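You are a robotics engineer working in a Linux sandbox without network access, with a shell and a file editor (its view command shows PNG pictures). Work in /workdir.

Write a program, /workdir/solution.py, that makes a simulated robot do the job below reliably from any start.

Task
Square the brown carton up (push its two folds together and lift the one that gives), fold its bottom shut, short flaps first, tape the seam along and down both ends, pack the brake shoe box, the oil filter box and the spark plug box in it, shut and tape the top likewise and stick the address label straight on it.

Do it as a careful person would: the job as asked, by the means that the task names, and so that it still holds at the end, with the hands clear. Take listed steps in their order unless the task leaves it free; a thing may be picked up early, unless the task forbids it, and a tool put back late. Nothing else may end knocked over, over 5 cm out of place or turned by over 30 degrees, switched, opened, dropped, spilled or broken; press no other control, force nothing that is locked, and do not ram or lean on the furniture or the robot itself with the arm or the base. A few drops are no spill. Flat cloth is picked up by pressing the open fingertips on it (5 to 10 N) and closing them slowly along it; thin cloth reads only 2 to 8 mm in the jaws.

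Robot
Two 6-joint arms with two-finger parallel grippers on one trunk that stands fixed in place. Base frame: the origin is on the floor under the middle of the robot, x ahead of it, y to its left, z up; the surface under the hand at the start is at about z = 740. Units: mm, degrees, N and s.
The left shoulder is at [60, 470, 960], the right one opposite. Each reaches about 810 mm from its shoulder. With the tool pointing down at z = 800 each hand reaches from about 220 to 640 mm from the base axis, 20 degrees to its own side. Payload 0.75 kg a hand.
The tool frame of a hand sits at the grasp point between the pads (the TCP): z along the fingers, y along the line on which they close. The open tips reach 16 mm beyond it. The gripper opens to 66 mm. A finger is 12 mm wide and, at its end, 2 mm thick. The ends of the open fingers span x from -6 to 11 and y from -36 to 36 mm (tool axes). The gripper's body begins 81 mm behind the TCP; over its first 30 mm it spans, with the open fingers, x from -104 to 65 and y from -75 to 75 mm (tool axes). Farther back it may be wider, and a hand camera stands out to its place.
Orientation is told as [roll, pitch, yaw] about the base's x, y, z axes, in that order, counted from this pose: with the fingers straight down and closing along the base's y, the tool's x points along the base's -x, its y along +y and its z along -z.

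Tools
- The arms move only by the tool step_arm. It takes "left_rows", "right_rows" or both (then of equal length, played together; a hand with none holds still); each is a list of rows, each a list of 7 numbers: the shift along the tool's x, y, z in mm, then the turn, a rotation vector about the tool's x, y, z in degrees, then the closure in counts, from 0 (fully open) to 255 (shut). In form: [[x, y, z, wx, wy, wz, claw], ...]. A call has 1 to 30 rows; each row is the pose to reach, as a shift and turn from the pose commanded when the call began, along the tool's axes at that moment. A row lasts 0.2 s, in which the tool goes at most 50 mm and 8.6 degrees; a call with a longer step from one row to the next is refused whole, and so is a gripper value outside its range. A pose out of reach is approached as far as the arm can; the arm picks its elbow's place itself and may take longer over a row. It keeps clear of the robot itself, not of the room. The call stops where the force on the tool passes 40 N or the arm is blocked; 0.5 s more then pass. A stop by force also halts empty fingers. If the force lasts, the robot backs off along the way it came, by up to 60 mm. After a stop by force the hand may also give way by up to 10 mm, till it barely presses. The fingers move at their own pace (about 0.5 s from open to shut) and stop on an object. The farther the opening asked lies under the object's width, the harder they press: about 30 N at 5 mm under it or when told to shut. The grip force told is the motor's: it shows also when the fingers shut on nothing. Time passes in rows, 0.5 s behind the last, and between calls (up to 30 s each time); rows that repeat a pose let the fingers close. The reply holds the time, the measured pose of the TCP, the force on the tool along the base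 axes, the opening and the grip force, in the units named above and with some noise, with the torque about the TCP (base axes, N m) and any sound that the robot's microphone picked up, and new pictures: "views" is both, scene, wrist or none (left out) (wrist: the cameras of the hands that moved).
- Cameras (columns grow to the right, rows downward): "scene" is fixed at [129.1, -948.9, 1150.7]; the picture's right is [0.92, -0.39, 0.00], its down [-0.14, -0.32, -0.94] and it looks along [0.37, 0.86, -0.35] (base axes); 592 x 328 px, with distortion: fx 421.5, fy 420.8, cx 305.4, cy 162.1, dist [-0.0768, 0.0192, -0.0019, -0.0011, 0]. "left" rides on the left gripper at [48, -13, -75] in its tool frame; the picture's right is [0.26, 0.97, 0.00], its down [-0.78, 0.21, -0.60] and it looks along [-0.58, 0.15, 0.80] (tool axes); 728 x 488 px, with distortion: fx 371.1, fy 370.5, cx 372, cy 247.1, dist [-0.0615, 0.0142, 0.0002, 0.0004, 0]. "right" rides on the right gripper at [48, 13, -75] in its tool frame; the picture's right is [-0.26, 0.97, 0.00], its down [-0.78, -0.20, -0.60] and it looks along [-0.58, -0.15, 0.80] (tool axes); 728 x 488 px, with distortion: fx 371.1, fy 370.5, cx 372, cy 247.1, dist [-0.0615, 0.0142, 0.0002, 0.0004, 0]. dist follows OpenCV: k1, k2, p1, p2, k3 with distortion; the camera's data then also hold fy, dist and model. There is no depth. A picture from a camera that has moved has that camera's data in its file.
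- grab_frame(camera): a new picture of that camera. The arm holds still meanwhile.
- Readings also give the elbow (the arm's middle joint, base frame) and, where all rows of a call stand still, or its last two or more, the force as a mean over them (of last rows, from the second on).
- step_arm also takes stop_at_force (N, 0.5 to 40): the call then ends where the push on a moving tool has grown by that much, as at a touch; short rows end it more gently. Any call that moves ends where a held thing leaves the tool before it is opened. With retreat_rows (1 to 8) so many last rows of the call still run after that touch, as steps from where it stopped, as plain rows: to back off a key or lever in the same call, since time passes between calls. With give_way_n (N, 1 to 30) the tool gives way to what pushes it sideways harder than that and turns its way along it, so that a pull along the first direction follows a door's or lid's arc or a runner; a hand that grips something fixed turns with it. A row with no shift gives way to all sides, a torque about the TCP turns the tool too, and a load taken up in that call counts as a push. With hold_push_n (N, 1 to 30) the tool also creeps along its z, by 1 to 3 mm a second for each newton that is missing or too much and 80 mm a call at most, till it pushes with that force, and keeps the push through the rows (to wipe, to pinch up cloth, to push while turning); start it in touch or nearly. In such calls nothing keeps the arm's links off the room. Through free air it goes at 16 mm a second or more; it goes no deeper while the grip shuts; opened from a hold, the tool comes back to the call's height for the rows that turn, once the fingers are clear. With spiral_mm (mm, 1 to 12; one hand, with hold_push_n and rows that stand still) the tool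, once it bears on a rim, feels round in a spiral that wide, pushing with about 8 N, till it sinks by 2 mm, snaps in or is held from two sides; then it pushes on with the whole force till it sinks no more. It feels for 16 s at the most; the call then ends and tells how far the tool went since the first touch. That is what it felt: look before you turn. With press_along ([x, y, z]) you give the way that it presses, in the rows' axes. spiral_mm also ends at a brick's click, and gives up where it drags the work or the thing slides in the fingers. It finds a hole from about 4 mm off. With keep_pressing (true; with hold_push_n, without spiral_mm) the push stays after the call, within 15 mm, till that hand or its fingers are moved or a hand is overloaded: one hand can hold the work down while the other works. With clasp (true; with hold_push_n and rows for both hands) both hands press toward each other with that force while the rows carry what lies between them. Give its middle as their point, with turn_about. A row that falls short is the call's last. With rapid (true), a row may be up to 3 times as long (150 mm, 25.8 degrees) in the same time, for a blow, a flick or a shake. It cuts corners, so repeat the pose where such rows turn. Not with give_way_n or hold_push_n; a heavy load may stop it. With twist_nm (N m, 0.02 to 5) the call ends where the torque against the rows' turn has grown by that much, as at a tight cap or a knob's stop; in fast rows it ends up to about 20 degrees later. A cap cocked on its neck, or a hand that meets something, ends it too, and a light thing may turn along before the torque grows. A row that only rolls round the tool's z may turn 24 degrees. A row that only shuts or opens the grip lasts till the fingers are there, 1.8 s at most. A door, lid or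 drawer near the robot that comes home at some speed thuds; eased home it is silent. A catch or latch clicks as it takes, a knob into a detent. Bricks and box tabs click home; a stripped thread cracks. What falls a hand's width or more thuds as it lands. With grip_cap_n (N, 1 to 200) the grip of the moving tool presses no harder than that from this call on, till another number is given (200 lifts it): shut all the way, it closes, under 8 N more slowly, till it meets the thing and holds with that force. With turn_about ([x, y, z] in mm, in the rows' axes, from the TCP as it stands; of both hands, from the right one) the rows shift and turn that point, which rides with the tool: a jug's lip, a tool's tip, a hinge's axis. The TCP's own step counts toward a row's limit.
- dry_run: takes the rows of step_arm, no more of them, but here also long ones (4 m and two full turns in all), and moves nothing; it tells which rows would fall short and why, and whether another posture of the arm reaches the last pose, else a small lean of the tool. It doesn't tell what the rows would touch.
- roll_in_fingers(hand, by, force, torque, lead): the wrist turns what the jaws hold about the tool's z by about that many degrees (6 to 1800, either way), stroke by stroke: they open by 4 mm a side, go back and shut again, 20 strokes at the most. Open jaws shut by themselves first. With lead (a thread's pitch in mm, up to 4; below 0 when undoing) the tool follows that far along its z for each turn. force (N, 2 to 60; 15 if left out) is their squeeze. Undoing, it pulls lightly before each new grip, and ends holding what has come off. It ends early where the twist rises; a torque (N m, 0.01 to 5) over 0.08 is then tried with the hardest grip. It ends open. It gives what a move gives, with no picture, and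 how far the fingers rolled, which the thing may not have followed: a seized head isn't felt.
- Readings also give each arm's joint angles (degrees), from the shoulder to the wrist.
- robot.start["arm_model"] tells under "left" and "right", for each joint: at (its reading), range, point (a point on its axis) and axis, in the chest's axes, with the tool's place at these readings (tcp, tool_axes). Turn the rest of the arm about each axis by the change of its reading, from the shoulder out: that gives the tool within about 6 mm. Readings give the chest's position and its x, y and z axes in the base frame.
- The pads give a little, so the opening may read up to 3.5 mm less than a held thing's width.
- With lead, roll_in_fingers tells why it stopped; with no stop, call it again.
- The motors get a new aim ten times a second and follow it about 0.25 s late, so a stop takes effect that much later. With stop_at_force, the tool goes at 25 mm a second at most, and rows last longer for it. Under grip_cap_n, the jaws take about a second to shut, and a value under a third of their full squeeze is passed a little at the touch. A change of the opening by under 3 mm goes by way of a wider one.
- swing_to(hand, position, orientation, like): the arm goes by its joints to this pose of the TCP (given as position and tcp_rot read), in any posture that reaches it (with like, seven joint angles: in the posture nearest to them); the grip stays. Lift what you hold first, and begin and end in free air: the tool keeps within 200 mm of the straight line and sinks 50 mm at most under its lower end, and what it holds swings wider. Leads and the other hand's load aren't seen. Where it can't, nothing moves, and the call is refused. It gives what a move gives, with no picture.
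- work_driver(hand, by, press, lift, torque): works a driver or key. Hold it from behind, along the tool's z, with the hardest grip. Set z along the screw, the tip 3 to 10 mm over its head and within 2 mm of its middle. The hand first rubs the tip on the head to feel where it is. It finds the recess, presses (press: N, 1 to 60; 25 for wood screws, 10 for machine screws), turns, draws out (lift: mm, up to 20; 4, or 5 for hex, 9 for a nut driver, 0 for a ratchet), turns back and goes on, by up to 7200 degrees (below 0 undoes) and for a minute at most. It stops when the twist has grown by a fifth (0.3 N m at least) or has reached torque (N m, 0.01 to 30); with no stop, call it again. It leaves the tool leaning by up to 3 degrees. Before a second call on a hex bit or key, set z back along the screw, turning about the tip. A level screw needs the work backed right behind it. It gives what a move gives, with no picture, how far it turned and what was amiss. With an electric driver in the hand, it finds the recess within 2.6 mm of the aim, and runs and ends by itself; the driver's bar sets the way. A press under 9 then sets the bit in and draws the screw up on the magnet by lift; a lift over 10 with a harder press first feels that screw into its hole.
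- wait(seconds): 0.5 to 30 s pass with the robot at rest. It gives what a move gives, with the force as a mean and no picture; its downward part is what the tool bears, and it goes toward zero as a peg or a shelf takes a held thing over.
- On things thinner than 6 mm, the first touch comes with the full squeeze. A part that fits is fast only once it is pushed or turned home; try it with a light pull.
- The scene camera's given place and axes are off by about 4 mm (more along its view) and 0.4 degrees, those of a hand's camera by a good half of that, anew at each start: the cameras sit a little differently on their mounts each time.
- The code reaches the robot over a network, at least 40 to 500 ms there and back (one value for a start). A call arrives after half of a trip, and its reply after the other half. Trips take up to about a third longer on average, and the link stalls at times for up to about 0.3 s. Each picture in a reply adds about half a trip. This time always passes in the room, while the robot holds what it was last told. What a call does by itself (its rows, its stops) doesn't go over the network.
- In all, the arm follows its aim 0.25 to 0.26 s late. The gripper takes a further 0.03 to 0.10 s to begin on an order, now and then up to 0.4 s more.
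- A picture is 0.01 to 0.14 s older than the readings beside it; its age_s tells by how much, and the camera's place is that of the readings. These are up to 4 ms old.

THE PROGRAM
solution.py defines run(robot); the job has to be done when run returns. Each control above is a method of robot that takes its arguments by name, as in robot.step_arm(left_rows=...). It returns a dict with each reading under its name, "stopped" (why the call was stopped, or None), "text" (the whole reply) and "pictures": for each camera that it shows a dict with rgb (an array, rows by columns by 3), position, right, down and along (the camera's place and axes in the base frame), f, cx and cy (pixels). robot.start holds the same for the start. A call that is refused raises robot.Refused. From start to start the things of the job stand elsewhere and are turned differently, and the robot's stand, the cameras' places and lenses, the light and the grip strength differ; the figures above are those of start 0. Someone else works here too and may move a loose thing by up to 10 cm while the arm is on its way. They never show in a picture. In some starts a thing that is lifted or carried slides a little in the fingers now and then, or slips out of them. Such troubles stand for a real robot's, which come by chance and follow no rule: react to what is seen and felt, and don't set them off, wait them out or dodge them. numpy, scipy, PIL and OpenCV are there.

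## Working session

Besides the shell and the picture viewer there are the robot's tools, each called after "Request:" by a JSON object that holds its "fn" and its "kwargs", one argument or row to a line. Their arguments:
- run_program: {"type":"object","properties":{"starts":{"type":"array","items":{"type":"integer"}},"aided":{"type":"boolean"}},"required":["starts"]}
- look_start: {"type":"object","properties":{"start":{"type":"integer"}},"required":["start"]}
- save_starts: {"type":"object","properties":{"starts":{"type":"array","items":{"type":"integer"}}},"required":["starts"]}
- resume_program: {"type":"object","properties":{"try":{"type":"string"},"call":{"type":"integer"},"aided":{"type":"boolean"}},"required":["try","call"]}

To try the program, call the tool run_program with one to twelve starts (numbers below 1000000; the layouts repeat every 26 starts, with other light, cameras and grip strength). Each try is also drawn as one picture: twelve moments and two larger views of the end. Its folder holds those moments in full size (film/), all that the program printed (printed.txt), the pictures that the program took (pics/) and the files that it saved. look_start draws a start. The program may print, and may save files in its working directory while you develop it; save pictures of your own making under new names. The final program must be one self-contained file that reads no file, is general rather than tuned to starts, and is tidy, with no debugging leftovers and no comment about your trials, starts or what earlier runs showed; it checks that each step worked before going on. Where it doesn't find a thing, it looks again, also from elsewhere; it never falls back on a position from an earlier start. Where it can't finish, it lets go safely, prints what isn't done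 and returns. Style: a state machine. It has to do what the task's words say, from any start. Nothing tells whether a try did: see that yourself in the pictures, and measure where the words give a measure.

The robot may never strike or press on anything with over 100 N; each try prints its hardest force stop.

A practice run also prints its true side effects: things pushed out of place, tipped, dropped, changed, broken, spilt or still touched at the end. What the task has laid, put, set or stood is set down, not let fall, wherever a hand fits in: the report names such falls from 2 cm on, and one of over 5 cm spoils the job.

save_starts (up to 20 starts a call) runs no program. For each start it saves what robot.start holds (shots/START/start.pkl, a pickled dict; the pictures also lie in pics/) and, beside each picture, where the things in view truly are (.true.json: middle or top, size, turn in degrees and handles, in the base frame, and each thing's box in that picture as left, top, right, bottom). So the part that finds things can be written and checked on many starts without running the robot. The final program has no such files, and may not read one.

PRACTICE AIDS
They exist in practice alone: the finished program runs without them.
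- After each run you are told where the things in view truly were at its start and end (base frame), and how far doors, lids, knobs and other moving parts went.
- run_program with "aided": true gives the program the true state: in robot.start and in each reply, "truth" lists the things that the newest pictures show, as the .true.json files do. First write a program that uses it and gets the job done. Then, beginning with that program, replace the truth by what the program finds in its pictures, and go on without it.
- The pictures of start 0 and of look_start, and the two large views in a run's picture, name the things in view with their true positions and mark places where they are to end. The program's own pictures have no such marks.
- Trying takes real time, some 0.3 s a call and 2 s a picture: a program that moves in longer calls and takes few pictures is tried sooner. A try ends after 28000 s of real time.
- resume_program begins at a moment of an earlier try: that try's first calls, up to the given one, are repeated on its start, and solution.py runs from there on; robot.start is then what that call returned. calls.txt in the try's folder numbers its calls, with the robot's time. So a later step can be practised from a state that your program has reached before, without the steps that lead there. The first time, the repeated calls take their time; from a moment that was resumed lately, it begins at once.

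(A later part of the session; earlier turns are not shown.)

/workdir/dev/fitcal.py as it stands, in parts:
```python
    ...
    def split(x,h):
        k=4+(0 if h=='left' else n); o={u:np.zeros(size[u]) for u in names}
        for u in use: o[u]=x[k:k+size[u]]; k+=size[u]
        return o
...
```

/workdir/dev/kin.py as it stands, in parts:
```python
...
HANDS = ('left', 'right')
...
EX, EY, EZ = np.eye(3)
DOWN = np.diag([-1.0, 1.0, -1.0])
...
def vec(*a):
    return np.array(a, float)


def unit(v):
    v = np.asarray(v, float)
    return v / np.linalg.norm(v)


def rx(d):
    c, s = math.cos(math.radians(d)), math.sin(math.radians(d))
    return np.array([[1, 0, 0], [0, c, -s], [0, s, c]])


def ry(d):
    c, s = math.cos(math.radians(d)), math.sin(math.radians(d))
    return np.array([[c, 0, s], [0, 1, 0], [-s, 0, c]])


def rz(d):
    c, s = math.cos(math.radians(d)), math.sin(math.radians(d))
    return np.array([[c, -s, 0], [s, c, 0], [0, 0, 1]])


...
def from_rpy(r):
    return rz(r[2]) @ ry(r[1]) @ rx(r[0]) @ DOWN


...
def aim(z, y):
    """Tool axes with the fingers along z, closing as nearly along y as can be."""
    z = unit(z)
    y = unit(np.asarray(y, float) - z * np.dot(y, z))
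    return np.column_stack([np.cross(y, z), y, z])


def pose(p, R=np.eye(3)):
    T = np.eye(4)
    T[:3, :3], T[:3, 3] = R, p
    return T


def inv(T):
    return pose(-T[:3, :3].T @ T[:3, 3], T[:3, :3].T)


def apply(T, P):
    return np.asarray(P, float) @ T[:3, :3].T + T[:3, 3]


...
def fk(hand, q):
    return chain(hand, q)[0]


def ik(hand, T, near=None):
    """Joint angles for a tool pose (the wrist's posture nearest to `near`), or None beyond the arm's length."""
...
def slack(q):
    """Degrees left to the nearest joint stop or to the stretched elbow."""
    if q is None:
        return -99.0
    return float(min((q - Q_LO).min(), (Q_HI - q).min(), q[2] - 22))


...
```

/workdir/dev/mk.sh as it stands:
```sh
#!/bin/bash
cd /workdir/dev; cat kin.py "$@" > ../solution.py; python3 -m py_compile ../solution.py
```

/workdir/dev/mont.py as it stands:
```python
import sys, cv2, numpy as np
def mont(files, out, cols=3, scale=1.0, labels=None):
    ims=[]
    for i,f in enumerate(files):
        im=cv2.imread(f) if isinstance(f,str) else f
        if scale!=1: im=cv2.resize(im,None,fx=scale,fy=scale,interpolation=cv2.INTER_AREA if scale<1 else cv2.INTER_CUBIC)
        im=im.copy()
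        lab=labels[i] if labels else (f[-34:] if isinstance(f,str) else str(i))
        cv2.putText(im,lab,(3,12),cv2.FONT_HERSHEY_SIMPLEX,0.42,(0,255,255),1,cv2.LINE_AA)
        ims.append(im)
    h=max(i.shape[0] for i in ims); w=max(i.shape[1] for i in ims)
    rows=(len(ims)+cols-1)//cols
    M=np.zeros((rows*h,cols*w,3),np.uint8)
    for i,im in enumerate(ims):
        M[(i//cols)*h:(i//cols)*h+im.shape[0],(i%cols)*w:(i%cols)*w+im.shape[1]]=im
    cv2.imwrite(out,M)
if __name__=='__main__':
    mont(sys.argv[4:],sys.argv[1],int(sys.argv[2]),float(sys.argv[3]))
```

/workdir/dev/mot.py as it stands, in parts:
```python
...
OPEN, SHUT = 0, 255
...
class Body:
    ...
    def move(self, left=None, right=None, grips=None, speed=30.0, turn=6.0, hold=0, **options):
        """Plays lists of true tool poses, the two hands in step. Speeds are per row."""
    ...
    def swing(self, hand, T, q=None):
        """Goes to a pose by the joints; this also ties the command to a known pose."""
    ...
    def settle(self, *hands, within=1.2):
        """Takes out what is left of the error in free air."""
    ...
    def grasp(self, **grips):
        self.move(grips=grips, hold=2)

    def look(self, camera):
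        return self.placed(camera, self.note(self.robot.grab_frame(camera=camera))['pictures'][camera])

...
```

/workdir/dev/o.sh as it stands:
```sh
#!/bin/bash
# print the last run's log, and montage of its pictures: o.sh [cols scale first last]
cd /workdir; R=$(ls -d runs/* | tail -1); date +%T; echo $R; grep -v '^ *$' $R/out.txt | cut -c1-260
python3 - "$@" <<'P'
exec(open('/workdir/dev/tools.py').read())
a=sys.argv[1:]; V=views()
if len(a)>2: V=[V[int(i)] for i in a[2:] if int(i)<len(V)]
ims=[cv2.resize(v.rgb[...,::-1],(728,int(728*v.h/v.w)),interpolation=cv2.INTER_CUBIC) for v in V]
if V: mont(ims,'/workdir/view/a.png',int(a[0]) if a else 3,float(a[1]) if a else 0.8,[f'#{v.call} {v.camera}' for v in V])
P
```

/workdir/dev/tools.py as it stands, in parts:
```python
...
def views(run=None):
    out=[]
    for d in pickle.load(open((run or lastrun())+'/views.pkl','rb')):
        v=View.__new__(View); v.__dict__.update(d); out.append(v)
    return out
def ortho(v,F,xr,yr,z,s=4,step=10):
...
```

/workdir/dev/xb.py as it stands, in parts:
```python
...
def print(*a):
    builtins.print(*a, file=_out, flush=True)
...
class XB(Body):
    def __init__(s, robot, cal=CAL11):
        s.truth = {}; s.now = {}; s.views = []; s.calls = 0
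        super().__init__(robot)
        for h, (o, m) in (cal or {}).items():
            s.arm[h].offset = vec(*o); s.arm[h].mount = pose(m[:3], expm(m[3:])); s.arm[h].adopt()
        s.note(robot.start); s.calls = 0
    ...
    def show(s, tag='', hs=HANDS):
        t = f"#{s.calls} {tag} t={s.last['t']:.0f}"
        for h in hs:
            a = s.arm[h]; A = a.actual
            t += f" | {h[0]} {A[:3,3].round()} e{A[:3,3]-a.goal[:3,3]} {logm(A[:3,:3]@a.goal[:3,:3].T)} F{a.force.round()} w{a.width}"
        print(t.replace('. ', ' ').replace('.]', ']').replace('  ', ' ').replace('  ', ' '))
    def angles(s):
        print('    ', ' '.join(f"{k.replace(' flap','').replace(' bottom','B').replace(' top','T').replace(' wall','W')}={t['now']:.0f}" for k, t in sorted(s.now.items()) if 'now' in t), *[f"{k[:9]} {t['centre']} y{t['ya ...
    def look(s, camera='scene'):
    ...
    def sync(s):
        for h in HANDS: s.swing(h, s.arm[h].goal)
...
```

View /workdir/view/a.png

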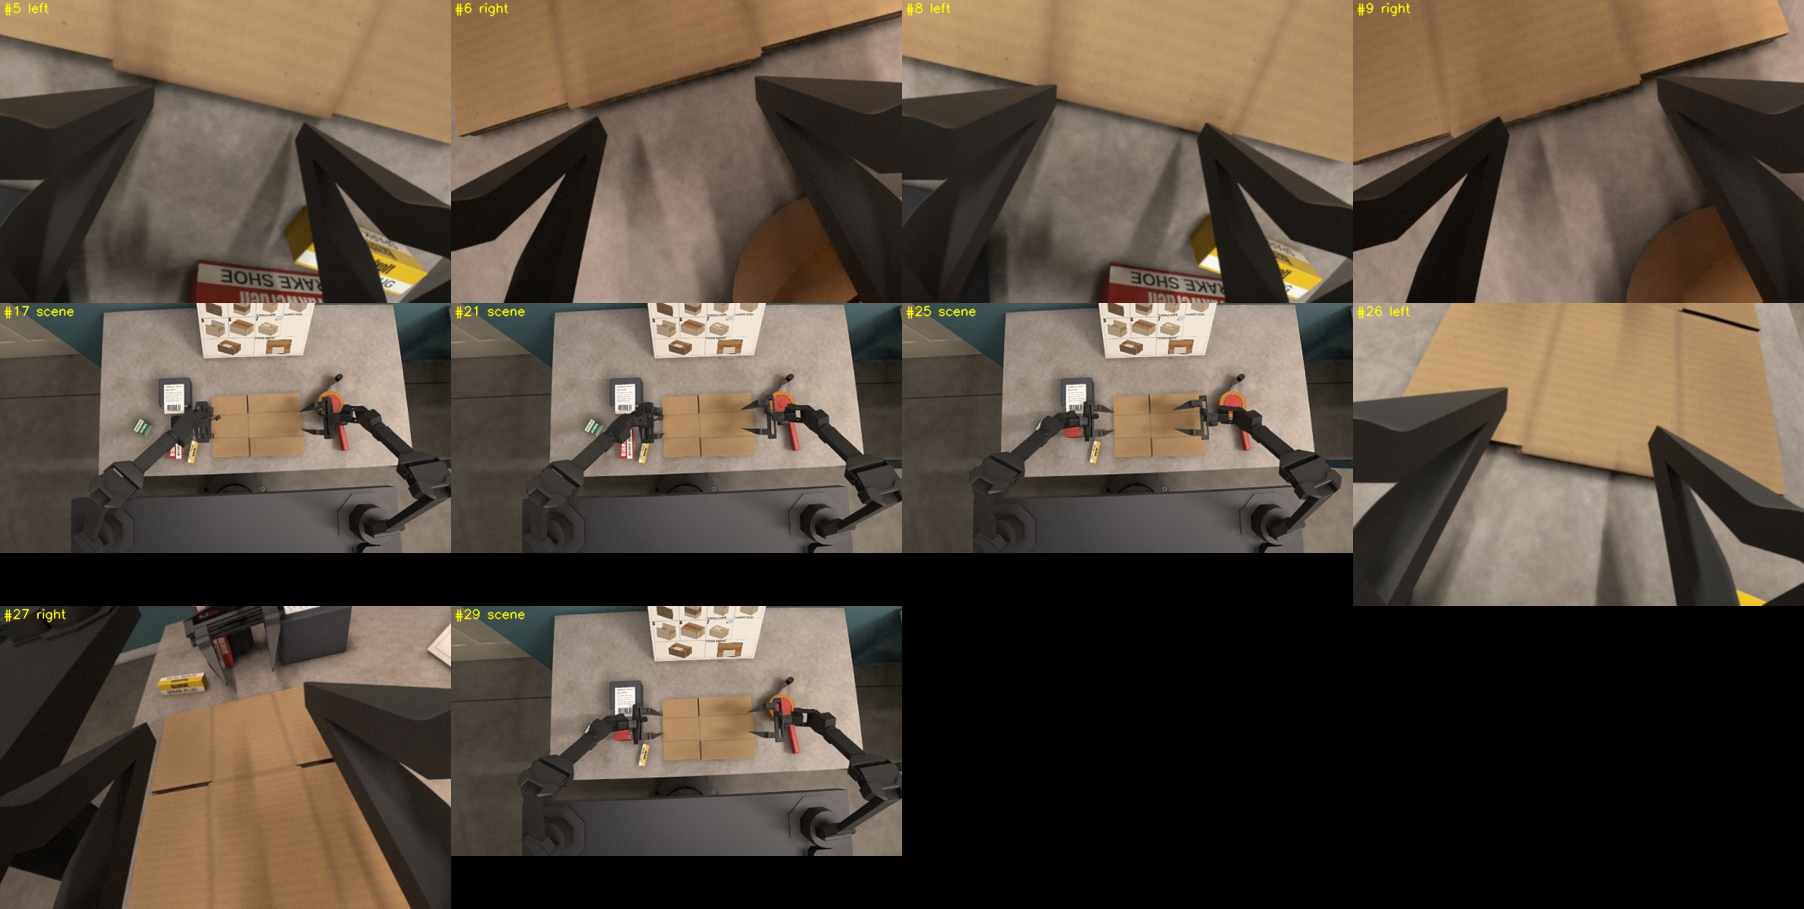

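```bash
cd /workdir; cat >> dev/xb.py <<'E'
def tip(p, z, y, off=(0,0,14)):
    R = aim(z, y); return pose(vec(*p) - R @ vec(*off), R)
def camat(b, h, pos, target, right, up=14):
    z = unit(vec(*target) - vec(*pos)); x = unit(vec(*right) - z*(z@vec(*right)))
    C = pose(pos, np.column_stack([x, np.cross(z, x), z]) @ rx(-up))
    return C @ inv(CAMERA[h])
E
cat >> dev/vis.py <<'E'
CAMERA = {'left': pose((48, -13, -75), aim((-0.58, 0.15, 0.80), (-0.78, 0.21, -0.60))),
          'right': pose((48, 13, -75), aim((-0.58, -0.15, 0.80), (-0.78, -0.20, -0.60)))}

E
cat > dev/e_hand.py <<'E'
def exp(b):
    b.sync()
    b.move(right=pose([330,-150,950], DOWN))
    T = camat(b, 'left', [330,170,1010], [330,-150,1020], [-1,0,0], 4)
    print(ik('left', T), ik('left', T, b.left.q))
    b.swing('left', T, ik('left', T))
    for yaw in (0, 90, 180, -90):
        T = pose([330,-150,950], from_rpy([0,0,yaw])); b.swing('right', T, ik('right', T)); b.look('left')
    b.grasp(right=SHUT); b.look('left')
    T = camat(b, 'left', [330,10,960], [330,-150,970], [-1,0,0], 6); b.move(left=T); b.look('left')
    b.grasp(right=OPEN); b.look('left')
    T = pose([330,-120,950], from_rpy([0,0,0])); b.swing('right', T, ik('right', T)); b.grasp(right=SHUT); b.look('left'); b.look('right')
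E
dev/mk.sh vis.py mot.py xb.py e_hand.py
```

```text
(no output)
```

Request:
{"fn": "run_program", "kwargs": {
  "starts": [11],
  "aided": true
}}

```text
start 11: the program ran to its end; ended at 4 s after 4 calls; force stops 0; side effects: none; picture: runs/009_start11/film.png
truly, at the start (base frame, mm): brown carton middle [440.0, -25.0, 742.0], turned -90.0 degrees; brake shoe box middle [375.0, 225.0, 757.0], turned 0.0 degrees; brown carton inside top [395.0, -25.0, 818.0], turned -90.0 degrees; oil filter box middle [446.0, 360.0, 760.0], turned 148.0 degrees; spark plug box middle [341.0, 160.0, 752.0], turned 167.0 degrees; address label middle [545.0, 220.0, 815.0], turned -90.0 degrees; brown carton front bottom flap middle [351.0, -25.0, 742.0], turned to 0.0 degrees (shut 90.0, open 0.0); brown carton back bottom flap middle [351.0, -175.0, 751.0], turned to 0.0 degrees (shut 90.0, open 0.0); brown carton left bottom flap middle [355.0, 10.0, 748.0], turned to 0.0 degrees (shut 90.0, open 0.0); brown carton back wall middle [440.0, -175.0, 751.0], turned to 178.0 degrees (shut 90.0, open 0.0); brown carton left wall middle [440.0, 10.0, 748.0], turned to 2.0 degrees (shut 90.0, open 0.0); label feeder middle [571.0, 220.0, 777.0], turned -90.0 degrees; brown carton front top flap middle [529.0, -25.0, 742.0], turned to 0.0 degrees (shut 90.0, open 0.0); brown carton left top flap middle [525.0, 10.0, 748.0], turned to 0.0 degrees (shut 90.0, open 0.0); brown carton back top flap middle [529.0, -175.0, 751.0], turned to 0.0 degrees (shut 90.0, open 0.0); red tape gun middle [464.0, -426.0, 769.0], turned 10.0 degrees
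truly, at the end (base frame, mm): brown carton middle [440.0, -25.0, 742.0], turned -90.0 degrees; brake shoe box middle [375.0, 225.0, 757.0], turned 0.0 degrees; brown carton inside top [395.0, -25.0, 818.0], turned -90.0 degrees; oil filter box middle [446.0, 360.0, 760.0], turned 148.0 degrees; spark plug box middle [341.0, 160.0, 752.0], turned 167.0 degrees; address label middle [545.0, 220.0, 815.0], turned -90.0 degrees; brown carton back bottom flap middle [351.0, -175.0, 751.0], turned to 0.0 degrees (shut 90.0, open 0.0); brown carton back wall middle [440.0, -175.0, 751.0], turned to 178.0 degrees (shut 90.0, open 0.0); brown carton front bottom flap middle [351.0, -25.0, 742.0], turned to 0.0 degrees (shut 90.0, open 0.0); brown carton left bottom flap middle [355.0, 10.0, 748.0], turned to 0.0 degrees (shut 90.0, open 0.0); brown carton left wall middle [440.0, 10.0, 748.0], turned to 2.0 degrees (shut 90.0, open 0.0); brown carton back top flap middle [529.0, -175.0, 751.0], turned to 0.0 degrees (shut 90.0, open 0.0); brown carton front top flap middle [529.0, -25.0, 742.0], turned to 0.0 degrees (shut 90.0, open 0.0); brown carton left top flap middle [525.0, 10.0, 748.0], turned to 0.0 degrees (shut 90.0, open 0.0); label feeder middle [571.0, 220.0, 777.0], turned -90.0 degrees; red tape gun middle [464.0, -426.0, 769.0], turned 10.0 degrees
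truly, parts that move: brown carton front bottom flap turns from 90 (shut) to 0 (open) degrees: 0 at the start, 0 to 0 on the way, 0 at the end; brown carton back bottom flap turns from 90 (shut) to 0 (open) degrees: 0 at the start, 0 to 0 on the way, 0 at the end; brown carton left bottom flap turns from 90 (shut) to 0 (open) degrees: 0 at the start, 0 to 0 on the way, 0 at the end; brown carton back wall turns from 90 (shut) to 0 (open) degrees: 178 at the start, 178 to 178 on the way, 178 at the end; brown carton left wall turns from 90 (shut) to 0 (open) degrees: 2 at the start, 2 to 2 on the way, 2 at the end; brown carton front top flap turns from 90 (shut) to 0 (open) degrees: 0 at the start, 0 to 0 on the way, 0 at the end; brown carton left top flap turns from 90 (shut) to 0 (open) degrees: 0 at the start, 0 to 0 on the way, 0 at the end; brown carton back top flap turns from 90 (shut) to 0 (open) degrees: 0 at the start, 0 to 0 on the way, 0 at the end
```

```bash
cd /workdir; dev/o.sh | grep -v '^   '; python3 - <<'E'
exec(open('dev/tools.py').read())
V=views(); ims=[]
for i in (0,2,1,3,5,7):
    v=V[i]; T=v.arms['right'][0]; c=apply(inv(T),v.T[:3,3])
    F=T@pose([0,0,0],rx(90) if abs(c[1])>abs(c[0]) else rz(90)@rx(90))
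    ims.append(ortho(v,F,(-150,150),(-260,30),0,2,10) if i<4 else ortho(v,F,(-60,60),(-95,25),0,5,10))
mont(ims,'view/a.png',3)
E
```

```text
05:31:18
runs/009_start11
[ -39.8   35.6  119.  -138.5  106.7   -5.2] [ -39.8   35.6  119.  -138.5  106.7   -5.2]
Traceback (most recent call last):
  File "solution.py", line 343, in swing
Refused: it found no way there; nothing moved
During handling of the above exception, another exception occurred:
Traceback (most recent call last):
  File "solution.py", line 430, in run
  File "solution.py", line 444, in exp
  File "solution.py", line 347, in swing
<run_path>.Trouble: the left arm cannot swing: it found no way there; nothing movedTraceback (most recent call last):
  File "<stdin>", line 4, in <module>
IndexError: list index out of range
```

View /workdir/view/a.png

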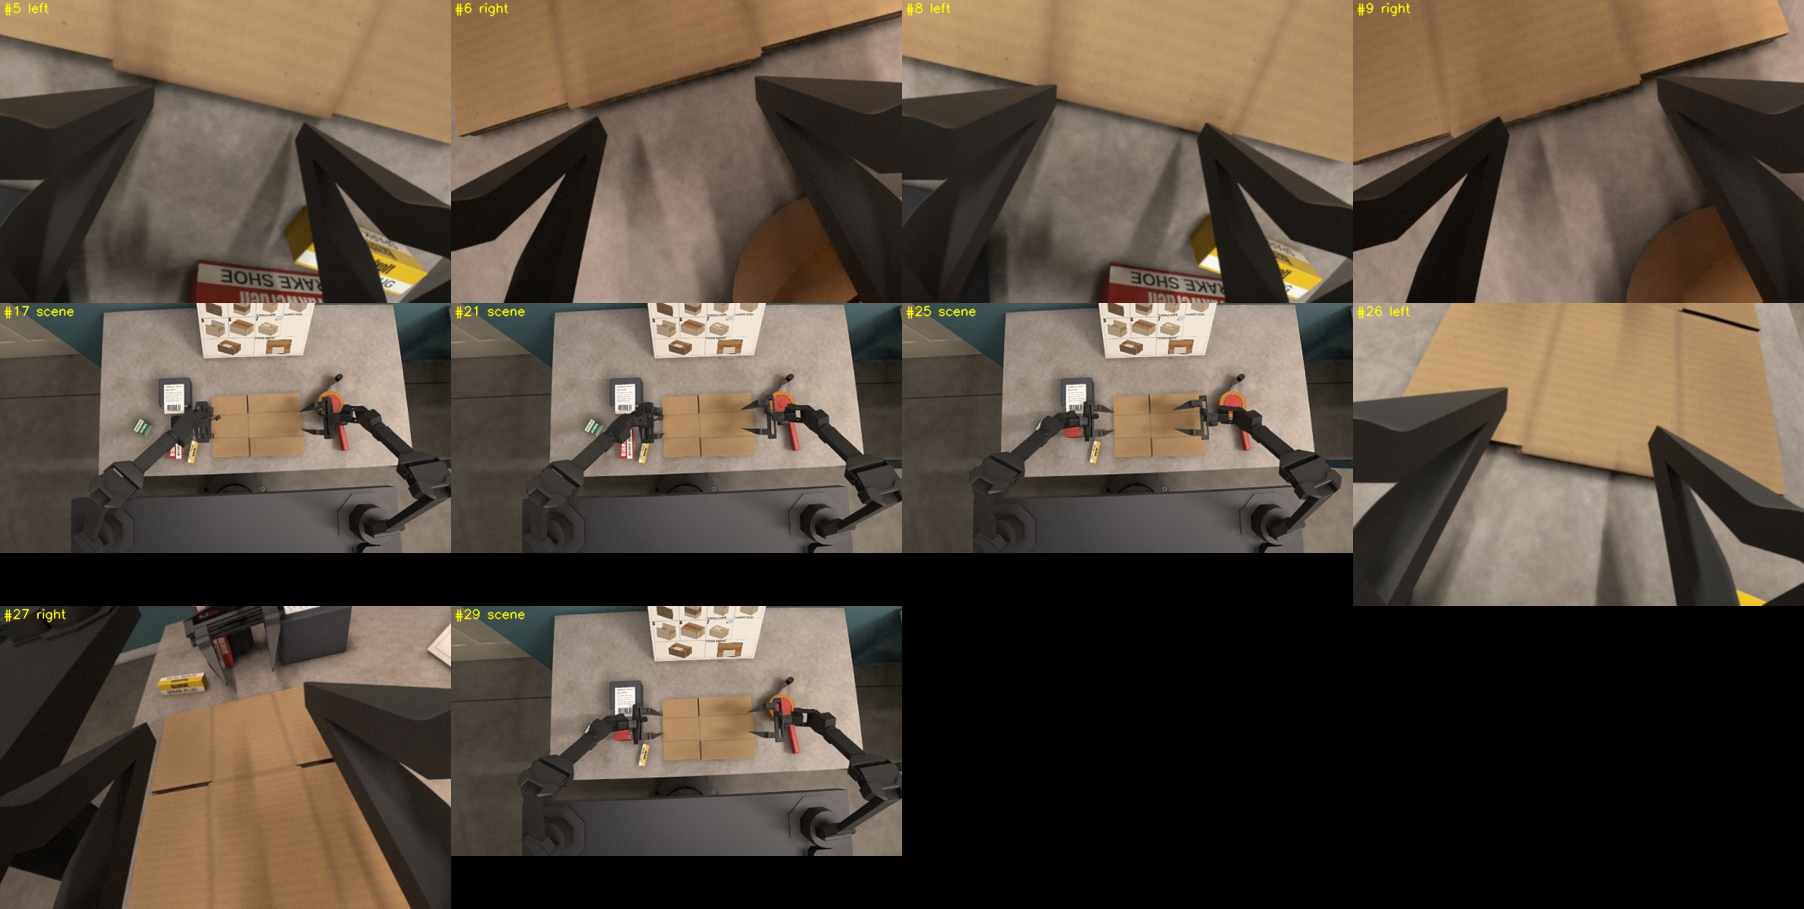

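```bash
cd /workdir; cat >> dev/xb.py <<'E'
def glide(b, h, T, q=None):
    a = b.arm[h]
    if q is None:
        q = ik(h, T, a.q)
        if slack(q) < 2: q = ik(h, T)
    n = max(1, int(np.abs(q - a.q).max() / 3))
    return b.move(**{h: [fk(h, a.q + (q - a.q) * (k + 1) / n) for k in range(n)]})
E
cat > dev/e_hand.py <<'E'
def exp(b):
    b.sync()
    b.move(right=pose([330,-150,950], DOWN))
    T = camat(b, 'left', [330,170,1010], [330,-150,1020], [1,0,0], 4)
    print(ik('left', T), ik('left', T, b.left.q))
    glide(b, 'left', T)
    for yaw in (0, 90, 180, -90):
        T = pose([330,-150,950], from_rpy([0,0,yaw])); glide(b, 'right', T, ik('right', T)); b.look('left')
    b.grasp(right=SHUT); b.look('left')
    T = camat(b, 'left', [330,20,960], [330,-150,980], [1,0,0], 6); b.move(left=T); b.look('left')
    b.grasp(right=OPEN); b.look('left')
    T = pose([330,-150,950], from_rpy([0,0,0])); glide(b, 'right', T, ik('right', T)); b.grasp(right=SHUT); b.look('left'); b.look('right')
E
dev/mk.sh vis.py mot.py xb.py e_hand.py
```

```text
(no output)
```

Request:
{"fn": "run_program", "kwargs": {
  "starts": [11],
  "aided": true
}}

```text
start 11: the program ran to its end; ended at 67 s after 25 calls; force stops 0; side effects: none; picture: runs/010_start11/film.png
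truly, at the start (base frame, mm): brown carton middle [440.0, -25.0, 742.0], turned -90.0 degrees; brake shoe box middle [375.0, 225.0, 757.0], turned 0.0 degrees; brown carton inside top [395.0, -25.0, 818.0], turned -90.0 degrees; oil filter box middle [446.0, 360.0, 760.0], turned 148.0 degrees; spark plug box middle [341.0, 160.0, 752.0], turned 167.0 degrees; address label middle [545.0, 220.0, 815.0], turned -90.0 degrees; brown carton front bottom flap middle [351.0, -25.0, 742.0], turned to 0.0 degrees (shut 90.0, open 0.0); brown carton back bottom flap middle [351.0, -175.0, 751.0], turned to 0.0 degrees (shut 90.0, open 0.0); brown carton left bottom flap middle [355.0, 10.0, 748.0], turned to 0.0 degrees (shut 90.0, open 0.0); brown carton back wall middle [440.0, -175.0, 751.0], turned to 178.0 degrees (shut 90.0, open 0.0); brown carton left wall middle [440.0, 10.0, 748.0], turned to 2.0 degrees (shut 90.0, open 0.0); label feeder middle [571.0, 220.0, 777.0], turned -90.0 degrees; brown carton front top flap middle [529.0, -25.0, 742.0], turned to 0.0 degrees (shut 90.0, open 0.0); brown carton left top flap middle [525.0, 10.0, 748.0], turned to 0.0 degrees (shut 90.0, open 0.0); brown carton back top flap middle [529.0, -175.0, 751.0], turned to 0.0 degrees (shut 90.0, open 0.0); red tape gun middle [464.0, -426.0, 769.0], turned 10.0 degrees
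truly, at the end (base frame, mm): brown carton middle [440.0, -25.0, 742.0], turned -90.0 degrees; brake shoe box middle [375.0, 225.0, 757.0], turned 0.0 degrees; brown carton inside top [395.0, -25.0, 818.0], turned -90.0 degrees; oil filter box middle [446.0, 360.0, 760.0], turned 148.0 degrees; spark plug box middle [341.0, 160.0, 752.0], turned 167.0 degrees; address label middle [545.0, 220.0, 815.0], turned -90.0 degrees; brown carton back bottom flap middle [351.0, -175.0, 751.0], turned to 0.0 degrees (shut 90.0, open 0.0); brown carton back wall middle [440.0, -175.0, 751.0], turned to 178.0 degrees (shut 90.0, open 0.0); brown carton front bottom flap middle [351.0, -25.0, 742.0], turned to 0.0 degrees (shut 90.0, open 0.0); brown carton left bottom flap middle [355.0, 10.0, 748.0], turned to 0.0 degrees (shut 90.0, open 0.0); brown carton left wall middle [440.0, 10.0, 748.0], turned to 2.0 degrees (shut 90.0, open 0.0); brown carton back top flap middle [529.0, -175.0, 751.0], turned to 0.0 degrees (shut 90.0, open 0.0); brown carton left top flap middle [525.0, 10.0, 748.0], turned to 0.0 degrees (shut 90.0, open 0.0); brown carton front top flap middle [529.0, -25.0, 742.0], turned to 0.0 degrees (shut 90.0, open 0.0); red tape gun middle [464.0, -426.0, 769.0], turned 10.0 degrees; label feeder middle [571.0, 220.0, 777.0], turned -90.0 degrees
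truly, parts that move: brown carton front bottom flap turns from 90 (shut) to 0 (open) degrees: 0 at the start, 0 to 0 on the way, 0 at the end; brown carton back bottom flap turns from 90 (shut) to 0 (open) degrees: 0 at the start, 0 to 0 on the way, 0 at the end; brown carton left bottom flap turns from 90 (shut) to 0 (open) degrees: 0 at the start, 0 to 0 on the way, 0 at the end; brown carton back wall turns from 90 (shut) to 0 (open) degrees: 178 at the start, 178 to 178 on the way, 178 at the end; brown carton left wall turns from 90 (shut) to 0 (open) degrees: 2 at the start, 2 to 2 on the way, 2 at the end; brown carton front top flap turns from 90 (shut) to 0 (open) degrees: 0 at the start, 0 to 0 on the way, 0 at the end; brown carton left top flap turns from 90 (shut) to 0 (open) degrees: 0 at the start, 0 to 0 on the way, 0 at the end; brown carton back top flap turns from 90 (shut) to 0 (open) degrees: 0 at the start, 0 to 0 on the way, 0 at the end
```

```bash
cd /workdir; dev/o.sh | grep -v '^   '; python3 - <<'E'
exec(open('dev/tools.py').read())
V=views(); ims=[]
for i in (0,2,1,3,5,7):
    v=V[i]; T=v.arms['right'][0]; c=apply(inv(T),v.T[:3,3])
    F=T@pose([0,0,0],rx(90) if abs(c[1])>abs(c[0]) else rz(90)@rx(90))
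    ims.append(ortho(v,F,(-150,150),(-260,30),0,2,10) if i<4 else ortho(v,F,(-60,60),(-95,25),0,5,10))
mont(ims,'view/a.png',3)
E
```

```text
05:34:06
runs/010_start11
[-39.1   4.  113.4 -72.6  44.  113.7] [-39.1   4.  113.4 -72.6  44.  113.7]
```

View /workdir/view/a.png

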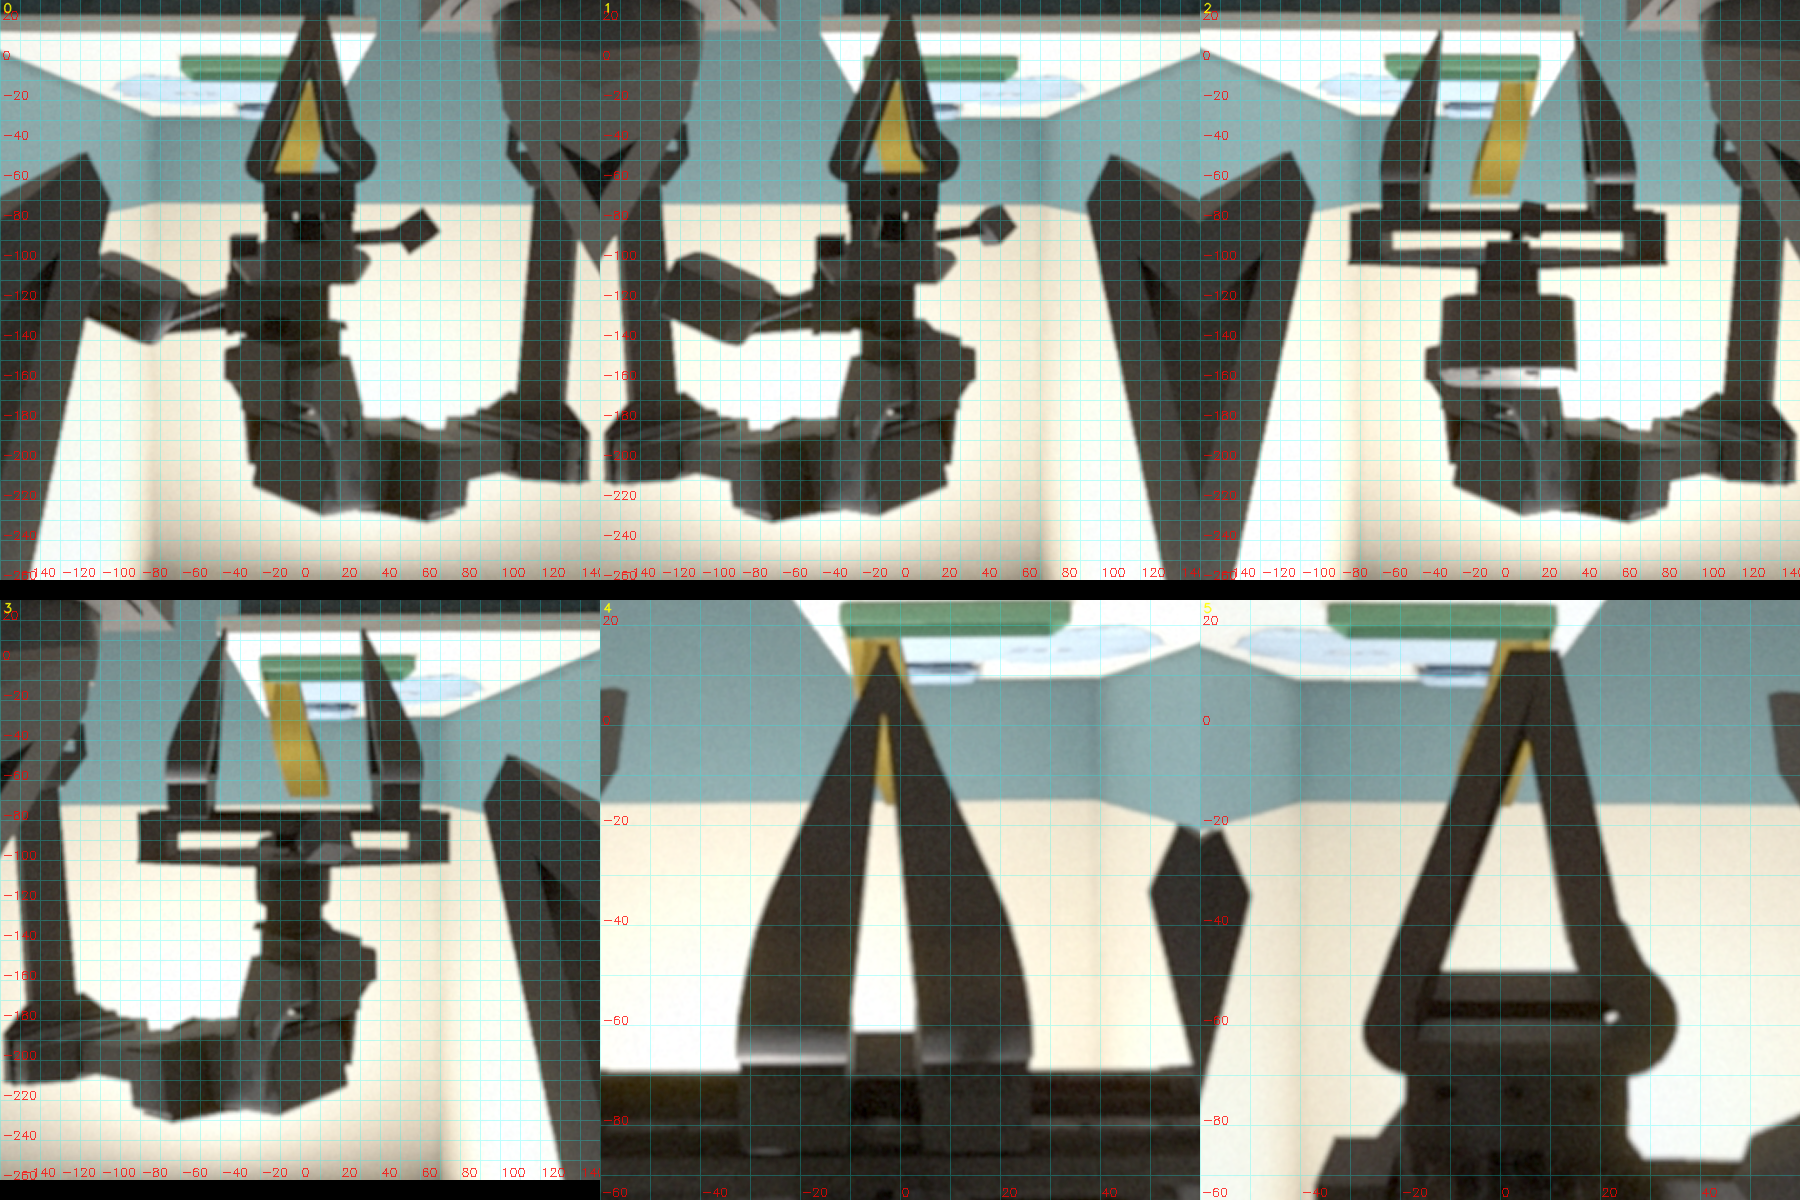

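```bash
cd /workdir
cat > dev/e_sq.py <<'E'
def exp(b):
    b.sync()
    C = pose([440,-25,740], rz(-90))   # X to the right fold, Y to top, Z up
    def L(tilt, x=-112, z=1):
        return C @ tip([x, -10, z], ry(-tilt) @ -EZ, EY, (3.5, 0, 14))
    def Rr(th, squeeze, tilt, dz=0):
        f = vec(110, 0, 3) + ry(-th) @ vec(150 - squeeze, 0, -3)
        return C @ tip(f + vec(0,0,dz), ry(tilt) @ -EZ, -EY, (3.5, 0, 14))
    print(ik('left', L(10), b.left.q), ik('right', Rr(0, 0, 22), b.right.q), L(10)[:3,0], Rr(0,0,22)[:3,0])
    up = pose([0,0,90])
    b.move(left=up @ L(0, -125), right=up @ Rr(0, -20, 22))
    b.move(left=L(0, -125, 1), right=Rr(0, -20, 22, 1), speed=15); b.settle(*HANDS); b.show('down')
    b.move(left=L(0, -115, 1), right=Rr(0, -1, 22, 1), speed=4); b.show('in')
    b.look('left'); b.look('right')
    for th in (6, 12, 20, 30, 45, 60, 75, 90):
        t0 = getattr(b, 'th', 0); b.th = th
        ths = np.linspace(t0, th, 5)[1:]
        b.move(left=[L(max(0, t - 48), -115, 1 + max(0, t - 48)*.07) for t in ths], right=[Rr(t, 2, 22 + t * .7, 1) for t in ths], speed=6); b.show(f'th{th}')
        b.look()
    b.look('left'); b.look('right')
    b.move(right=pose([0,-90,0]) @ b.right.goal, speed=8); b.look(); b.robot.wait(seconds=10); b.look()
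E
python3 - <<'E'
s=open('dev/xb.py').read()
s=s.replace("""        print('    ', ' '.join(f"{k.replace(' flap','').replace(' bottom','B').replace(' top','T').replace(' wall','W')}={t['now']:.0f}" for k, t in sorted(s.now.items()) if 'now' in t), *[f"{k[:9]} {t['centre']} y{t['yaw']:.0f} t{t['tilt']}" for k, t in s.now.items() if k in ('brown carton','red tape gun')])""",
"""        ang = ' '.join(f"{k[0]}{k.split()[1][0].upper()}={t['now']:.0f}" for k, t in sorted(s.now.items()) if 'now' in t and (abs(t['now']) > 1.5 and k != 'back wall'))
        line = ang + ''.join(f" {k.split()[-1]}{[round(a) for a in t['centre']]} y{t['yaw']:.0f} t{t['tilt']}" for k, t in s.now.items() if k in s.watch)
        if line != getattr(s, 'line', ''): print('    ', line)
        s.line = line""").replace("s.truth = {};", "s.watch = ['brown carton']; s.truth = {};")
open('dev/xb.py','w').write(s)
E
dev/mk.sh vis.py mot.py xb.py e_sq.py
```

```text
(no output)
```

Request:
{"fn": "run_program", "kwargs": {
  "starts": [11],
  "aided": true
}}

```text
start 11: the program ran to its end; ended at 47 s after 30 calls; force stops 0; side effects: carton right is still touched; picture: runs/011_start11/film.png
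truly, at the start (base frame, mm): brown carton middle [440.0, -25.0, 742.0], turned -90.0 degrees; brake shoe box middle [375.0, 225.0, 757.0], turned 0.0 degrees; brown carton inside top [395.0, -25.0, 818.0], turned -90.0 degrees; oil filter box middle [446.0, 360.0, 760.0], turned 148.0 degrees; spark plug box middle [341.0, 160.0, 752.0], turned 167.0 degrees; address label middle [545.0, 220.0, 815.0], turned -90.0 degrees; brown carton front bottom flap middle [351.0, -25.0, 742.0], turned to 0.0 degrees (shut 90.0, open 0.0); brown carton back bottom flap middle [351.0, -175.0, 751.0], turned to 0.0 degrees (shut 90.0, open 0.0); brown carton left bottom flap middle [355.0, 10.0, 748.0], turned to 0.0 degrees (shut 90.0, open 0.0); brown carton back wall middle [440.0, -175.0, 751.0], turned to 178.0 degrees (shut 90.0, open 0.0); brown carton left wall middle [440.0, 10.0, 748.0], turned to 2.0 degrees (shut 90.0, open 0.0); label feeder middle [571.0, 220.0, 777.0], turned -90.0 degrees; brown carton front top flap middle [529.0, -25.0, 742.0], turned to 0.0 degrees (shut 90.0, open 0.0); brown carton left top flap middle [525.0, 10.0, 748.0], turned to 0.0 degrees (shut 90.0, open 0.0); brown carton back top flap middle [529.0, -175.0, 751.0], turned to 0.0 degrees (shut 90.0, open 0.0); red tape gun middle [464.0, -426.0, 769.0], turned 10.0 degrees
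truly, at the end (base frame, mm): brown carton middle [447.0, -20.0, 793.0], turned -90.0 degrees; brake shoe box middle [375.0, 225.0, 757.0], turned 0.0 degrees; brown carton inside top [402.0, 16.0, 861.0], turned -90.0 degrees; oil filter box middle [446.0, 360.0, 760.0], turned 148.0 degrees; spark plug box middle [341.0, 160.0, 752.0], turned 167.0 degrees; address label middle [545.0, 220.0, 815.0], turned -90.0 degrees; brown carton right wall middle [448.0, -183.0, 882.0], turned to 2.0 degrees (shut 90.0, open 0.0); brown carton left wall middle [447.0, 14.0, 782.0], turned to 2.0 degrees (shut 90.0, open 0.0); brown carton right bottom flap middle [363.0, -183.0, 882.0], turned to 0.0 degrees (shut 90.0, open 0.0); brown carton back wall middle [447.0, -148.0, 871.0], turned to 178.0 degrees (shut 90.0, open 0.0); brown carton left bottom flap middle [362.0, 14.0, 782.0], turned to 0.0 degrees (shut 90.0, open 0.0); brown carton right top flap middle [532.0, -182.0, 881.0], turned to -0.1 degrees (shut 90.0, open 0.0); brown carton back bottom flap middle [359.0, -149.0, 871.0], turned to 0.0 degrees (shut 90.0, open 0.0); brown carton left top flap middle [532.0, 14.0, 782.0], turned to 0.0 degrees (shut 90.0, open 0.0); brown carton front bottom flap middle [358.0, -20.0, 793.0], turned to 0.0 degrees (shut 90.0, open 0.0); brown carton back top flap middle [536.0, -148.0, 871.0], turned to 0.0 degrees (shut 90.0, open 0.0)
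truly, parts that move: brown carton front bottom flap turns from 90 (shut) to 0 (open) degrees: 0 at the start, 0 to 0 on the way, 0 at the end; brown carton back bottom flap turns from 90 (shut) to 0 (open) degrees: 0 at the start, 0 to 0 on the way, 0 at the end; brown carton left bottom flap turns from 90 (shut) to 0 (open) degrees: 0 at the start, 0 to 0 on the way, 0 at the end; brown carton back wall turns from 90 (shut) to 0 (open) degrees: 178 at the start, 178 to 178 on the way, 178 at the end; brown carton left wall turns from 90 (shut) to 0 (open) degrees: 2 at the start, 2 to 2 on the way, 2 at the end; brown carton front top flap turns from 90 (shut) to 0 (open) degrees: 0 at the start, 0 to 0 on the way, -0 at the end; brown carton left top flap turns from 90 (shut) to 0 (open) degrees: 0 at the start, 0 to 0 on the way, 0 at the end; brown carton back top flap turns from 90 (shut) to 0 (open) degrees: 0 at the start, 0 to 0 on the way, 0 at the end
```

```bash
cd /workdir; dev/o.sh 4 0.6 0 1 5 7 9 10 11 13
```

```text
05:37:54
runs/011_start11
[-43.4  47.1  77.1  -9.6  49.4  52.5] [  15.9   33.1  109.8   37.    36.8 -104.1] [-0.   1.  -0.2] [ 0.  -0.9 -0.4]
#5 down t=9 | l [430 97 755] e[0.3 0.7 0.3] [-0.2 -0.1 0.6] F[-6 6 5] w66.0 | r [ 441 -307 756] e[0.5 0 1 ] [ 0.2 -0.3 -0 ] F[-4 -0 3] w66.0
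#6 in t=10 | l [433 94 755] e[3 7.8 0 ] [0.7 0.2 1.2] F[-10 13 8] w66.0 | r [ 440 -292 755] e[-0.1 -3.6 -0.7] [ 0.1 0.2 -0.8] F[-6 -4 4] w66.0
     lW=2 carton[442, -22, 742] y-91 t0
     lW=2 rW=2 carton[442, -22, 742] y-91 t0
#9 th6 t=13 | l [433 94 755] e[3.1 7.7 0 ] [0.8 0.2 1.2] F[-9 12 9] w66.0 | r [ 441 -291 769] e[ 1.3 -5.5 -1.3] [-0.3 -0.2 -0.3] F[ 8 -0 -5] w66.0
     lW=2 rW=2 carton[442, -22, 747] y-90 t3
#11 th12 t=15 | l [433 94 755] e[3.1 7.7 0 ] [0.8 0.2 1.1] F[-9 12 9] w66.0 | r [ 441 -291 784] e[ 1.3 -6.4 -1.2] [-0.2 -0.3 -0.4] F[ 7 -2 -4] w66.0
     lW=2 rW=2 carton[442, -22, 752] y-90 t5
#13 th20 t=17 | l [433 94 755] e[3.1 7.7 0 ] [0.8 0.2 1.1] F[-8 11 8] w66.0 | r [ 443 -289 806] e[ 2.8 -8.6 0.5] [-0.5 -0.4 -0.6] F[ 7 -3 -4] w66.0
     lW=2 rW=2 carton[443, -22, 758] y-90 t9
#15 th30 t=20 | l [433 94 755] e[3.2 7.7 0 ] [0.9 0.2 1.1] F[-9 10 9] w66.0 | r [ 446 -286 827] e[ 6.2 -14.4 -0.7] [-0.7 -0.6 -1.1] F[ 5 -6 -2] w66.0
     lW=2 rW=2 carton[444, -20, 765] y-90 t12
#17 th45 t=22 | l [433 95 755] e[3.5 8.2 0 ] [1 0.2 1.3] F[-6 11 9] w66.0 | r [ 450 -273 860] e[ 9.9 -22.1 2.4] [-0.8 -1.1 -2.4] F[ 5 -13 1] w66.0
     lW=2 rW=2 carton[445, -17, 777] y-89 t19
#19 th60 t=25 | l [439 106 756] e[ 9.2 16.2 0.2] [1.3 0.4 1.7] F[2 3 6] w65.6 | r [ 458 -256 883] e[ 17.5 -33 3.1] [-0.4 -0.6 -3.5] F[ -9 -24 12] w66.0
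     lW=2 rW=2 carton[451, -5, 786] y-89 t23
#21 th75 t=28 | l [435 96 758] e[4.5 3 1.2] [-0 -0.3 0.9] F[ 8 -5 -2] w66.0 | r [ 440 -191 893] e[ 0.3 -1.9 -0 ] [-0.1 0 -0.1] F[-6 -2 3] w66.0
     lW=2 rW=2 carton[449, -12, 799] y-89 t31
#23 th90 t=31 | l [432 95 757] e[ 2.5 -1.3 0.7] [-0.4 0.3 0.8] F[1 0 7] w66.0 | r [ 442 -153 896] e[ 1.9 -1.6 -0.8] [-0.1 -0.2 -0.3] F[-7 -3 3] w66.0
     lW=2 rW=2 carton[448, -9, 807] y-90 t37
     lW=2 rW=2 carton[448, -8, 807] y-90 t37
     lW=2 rW=2 carton[447, -20, 793] y-90 t28
```

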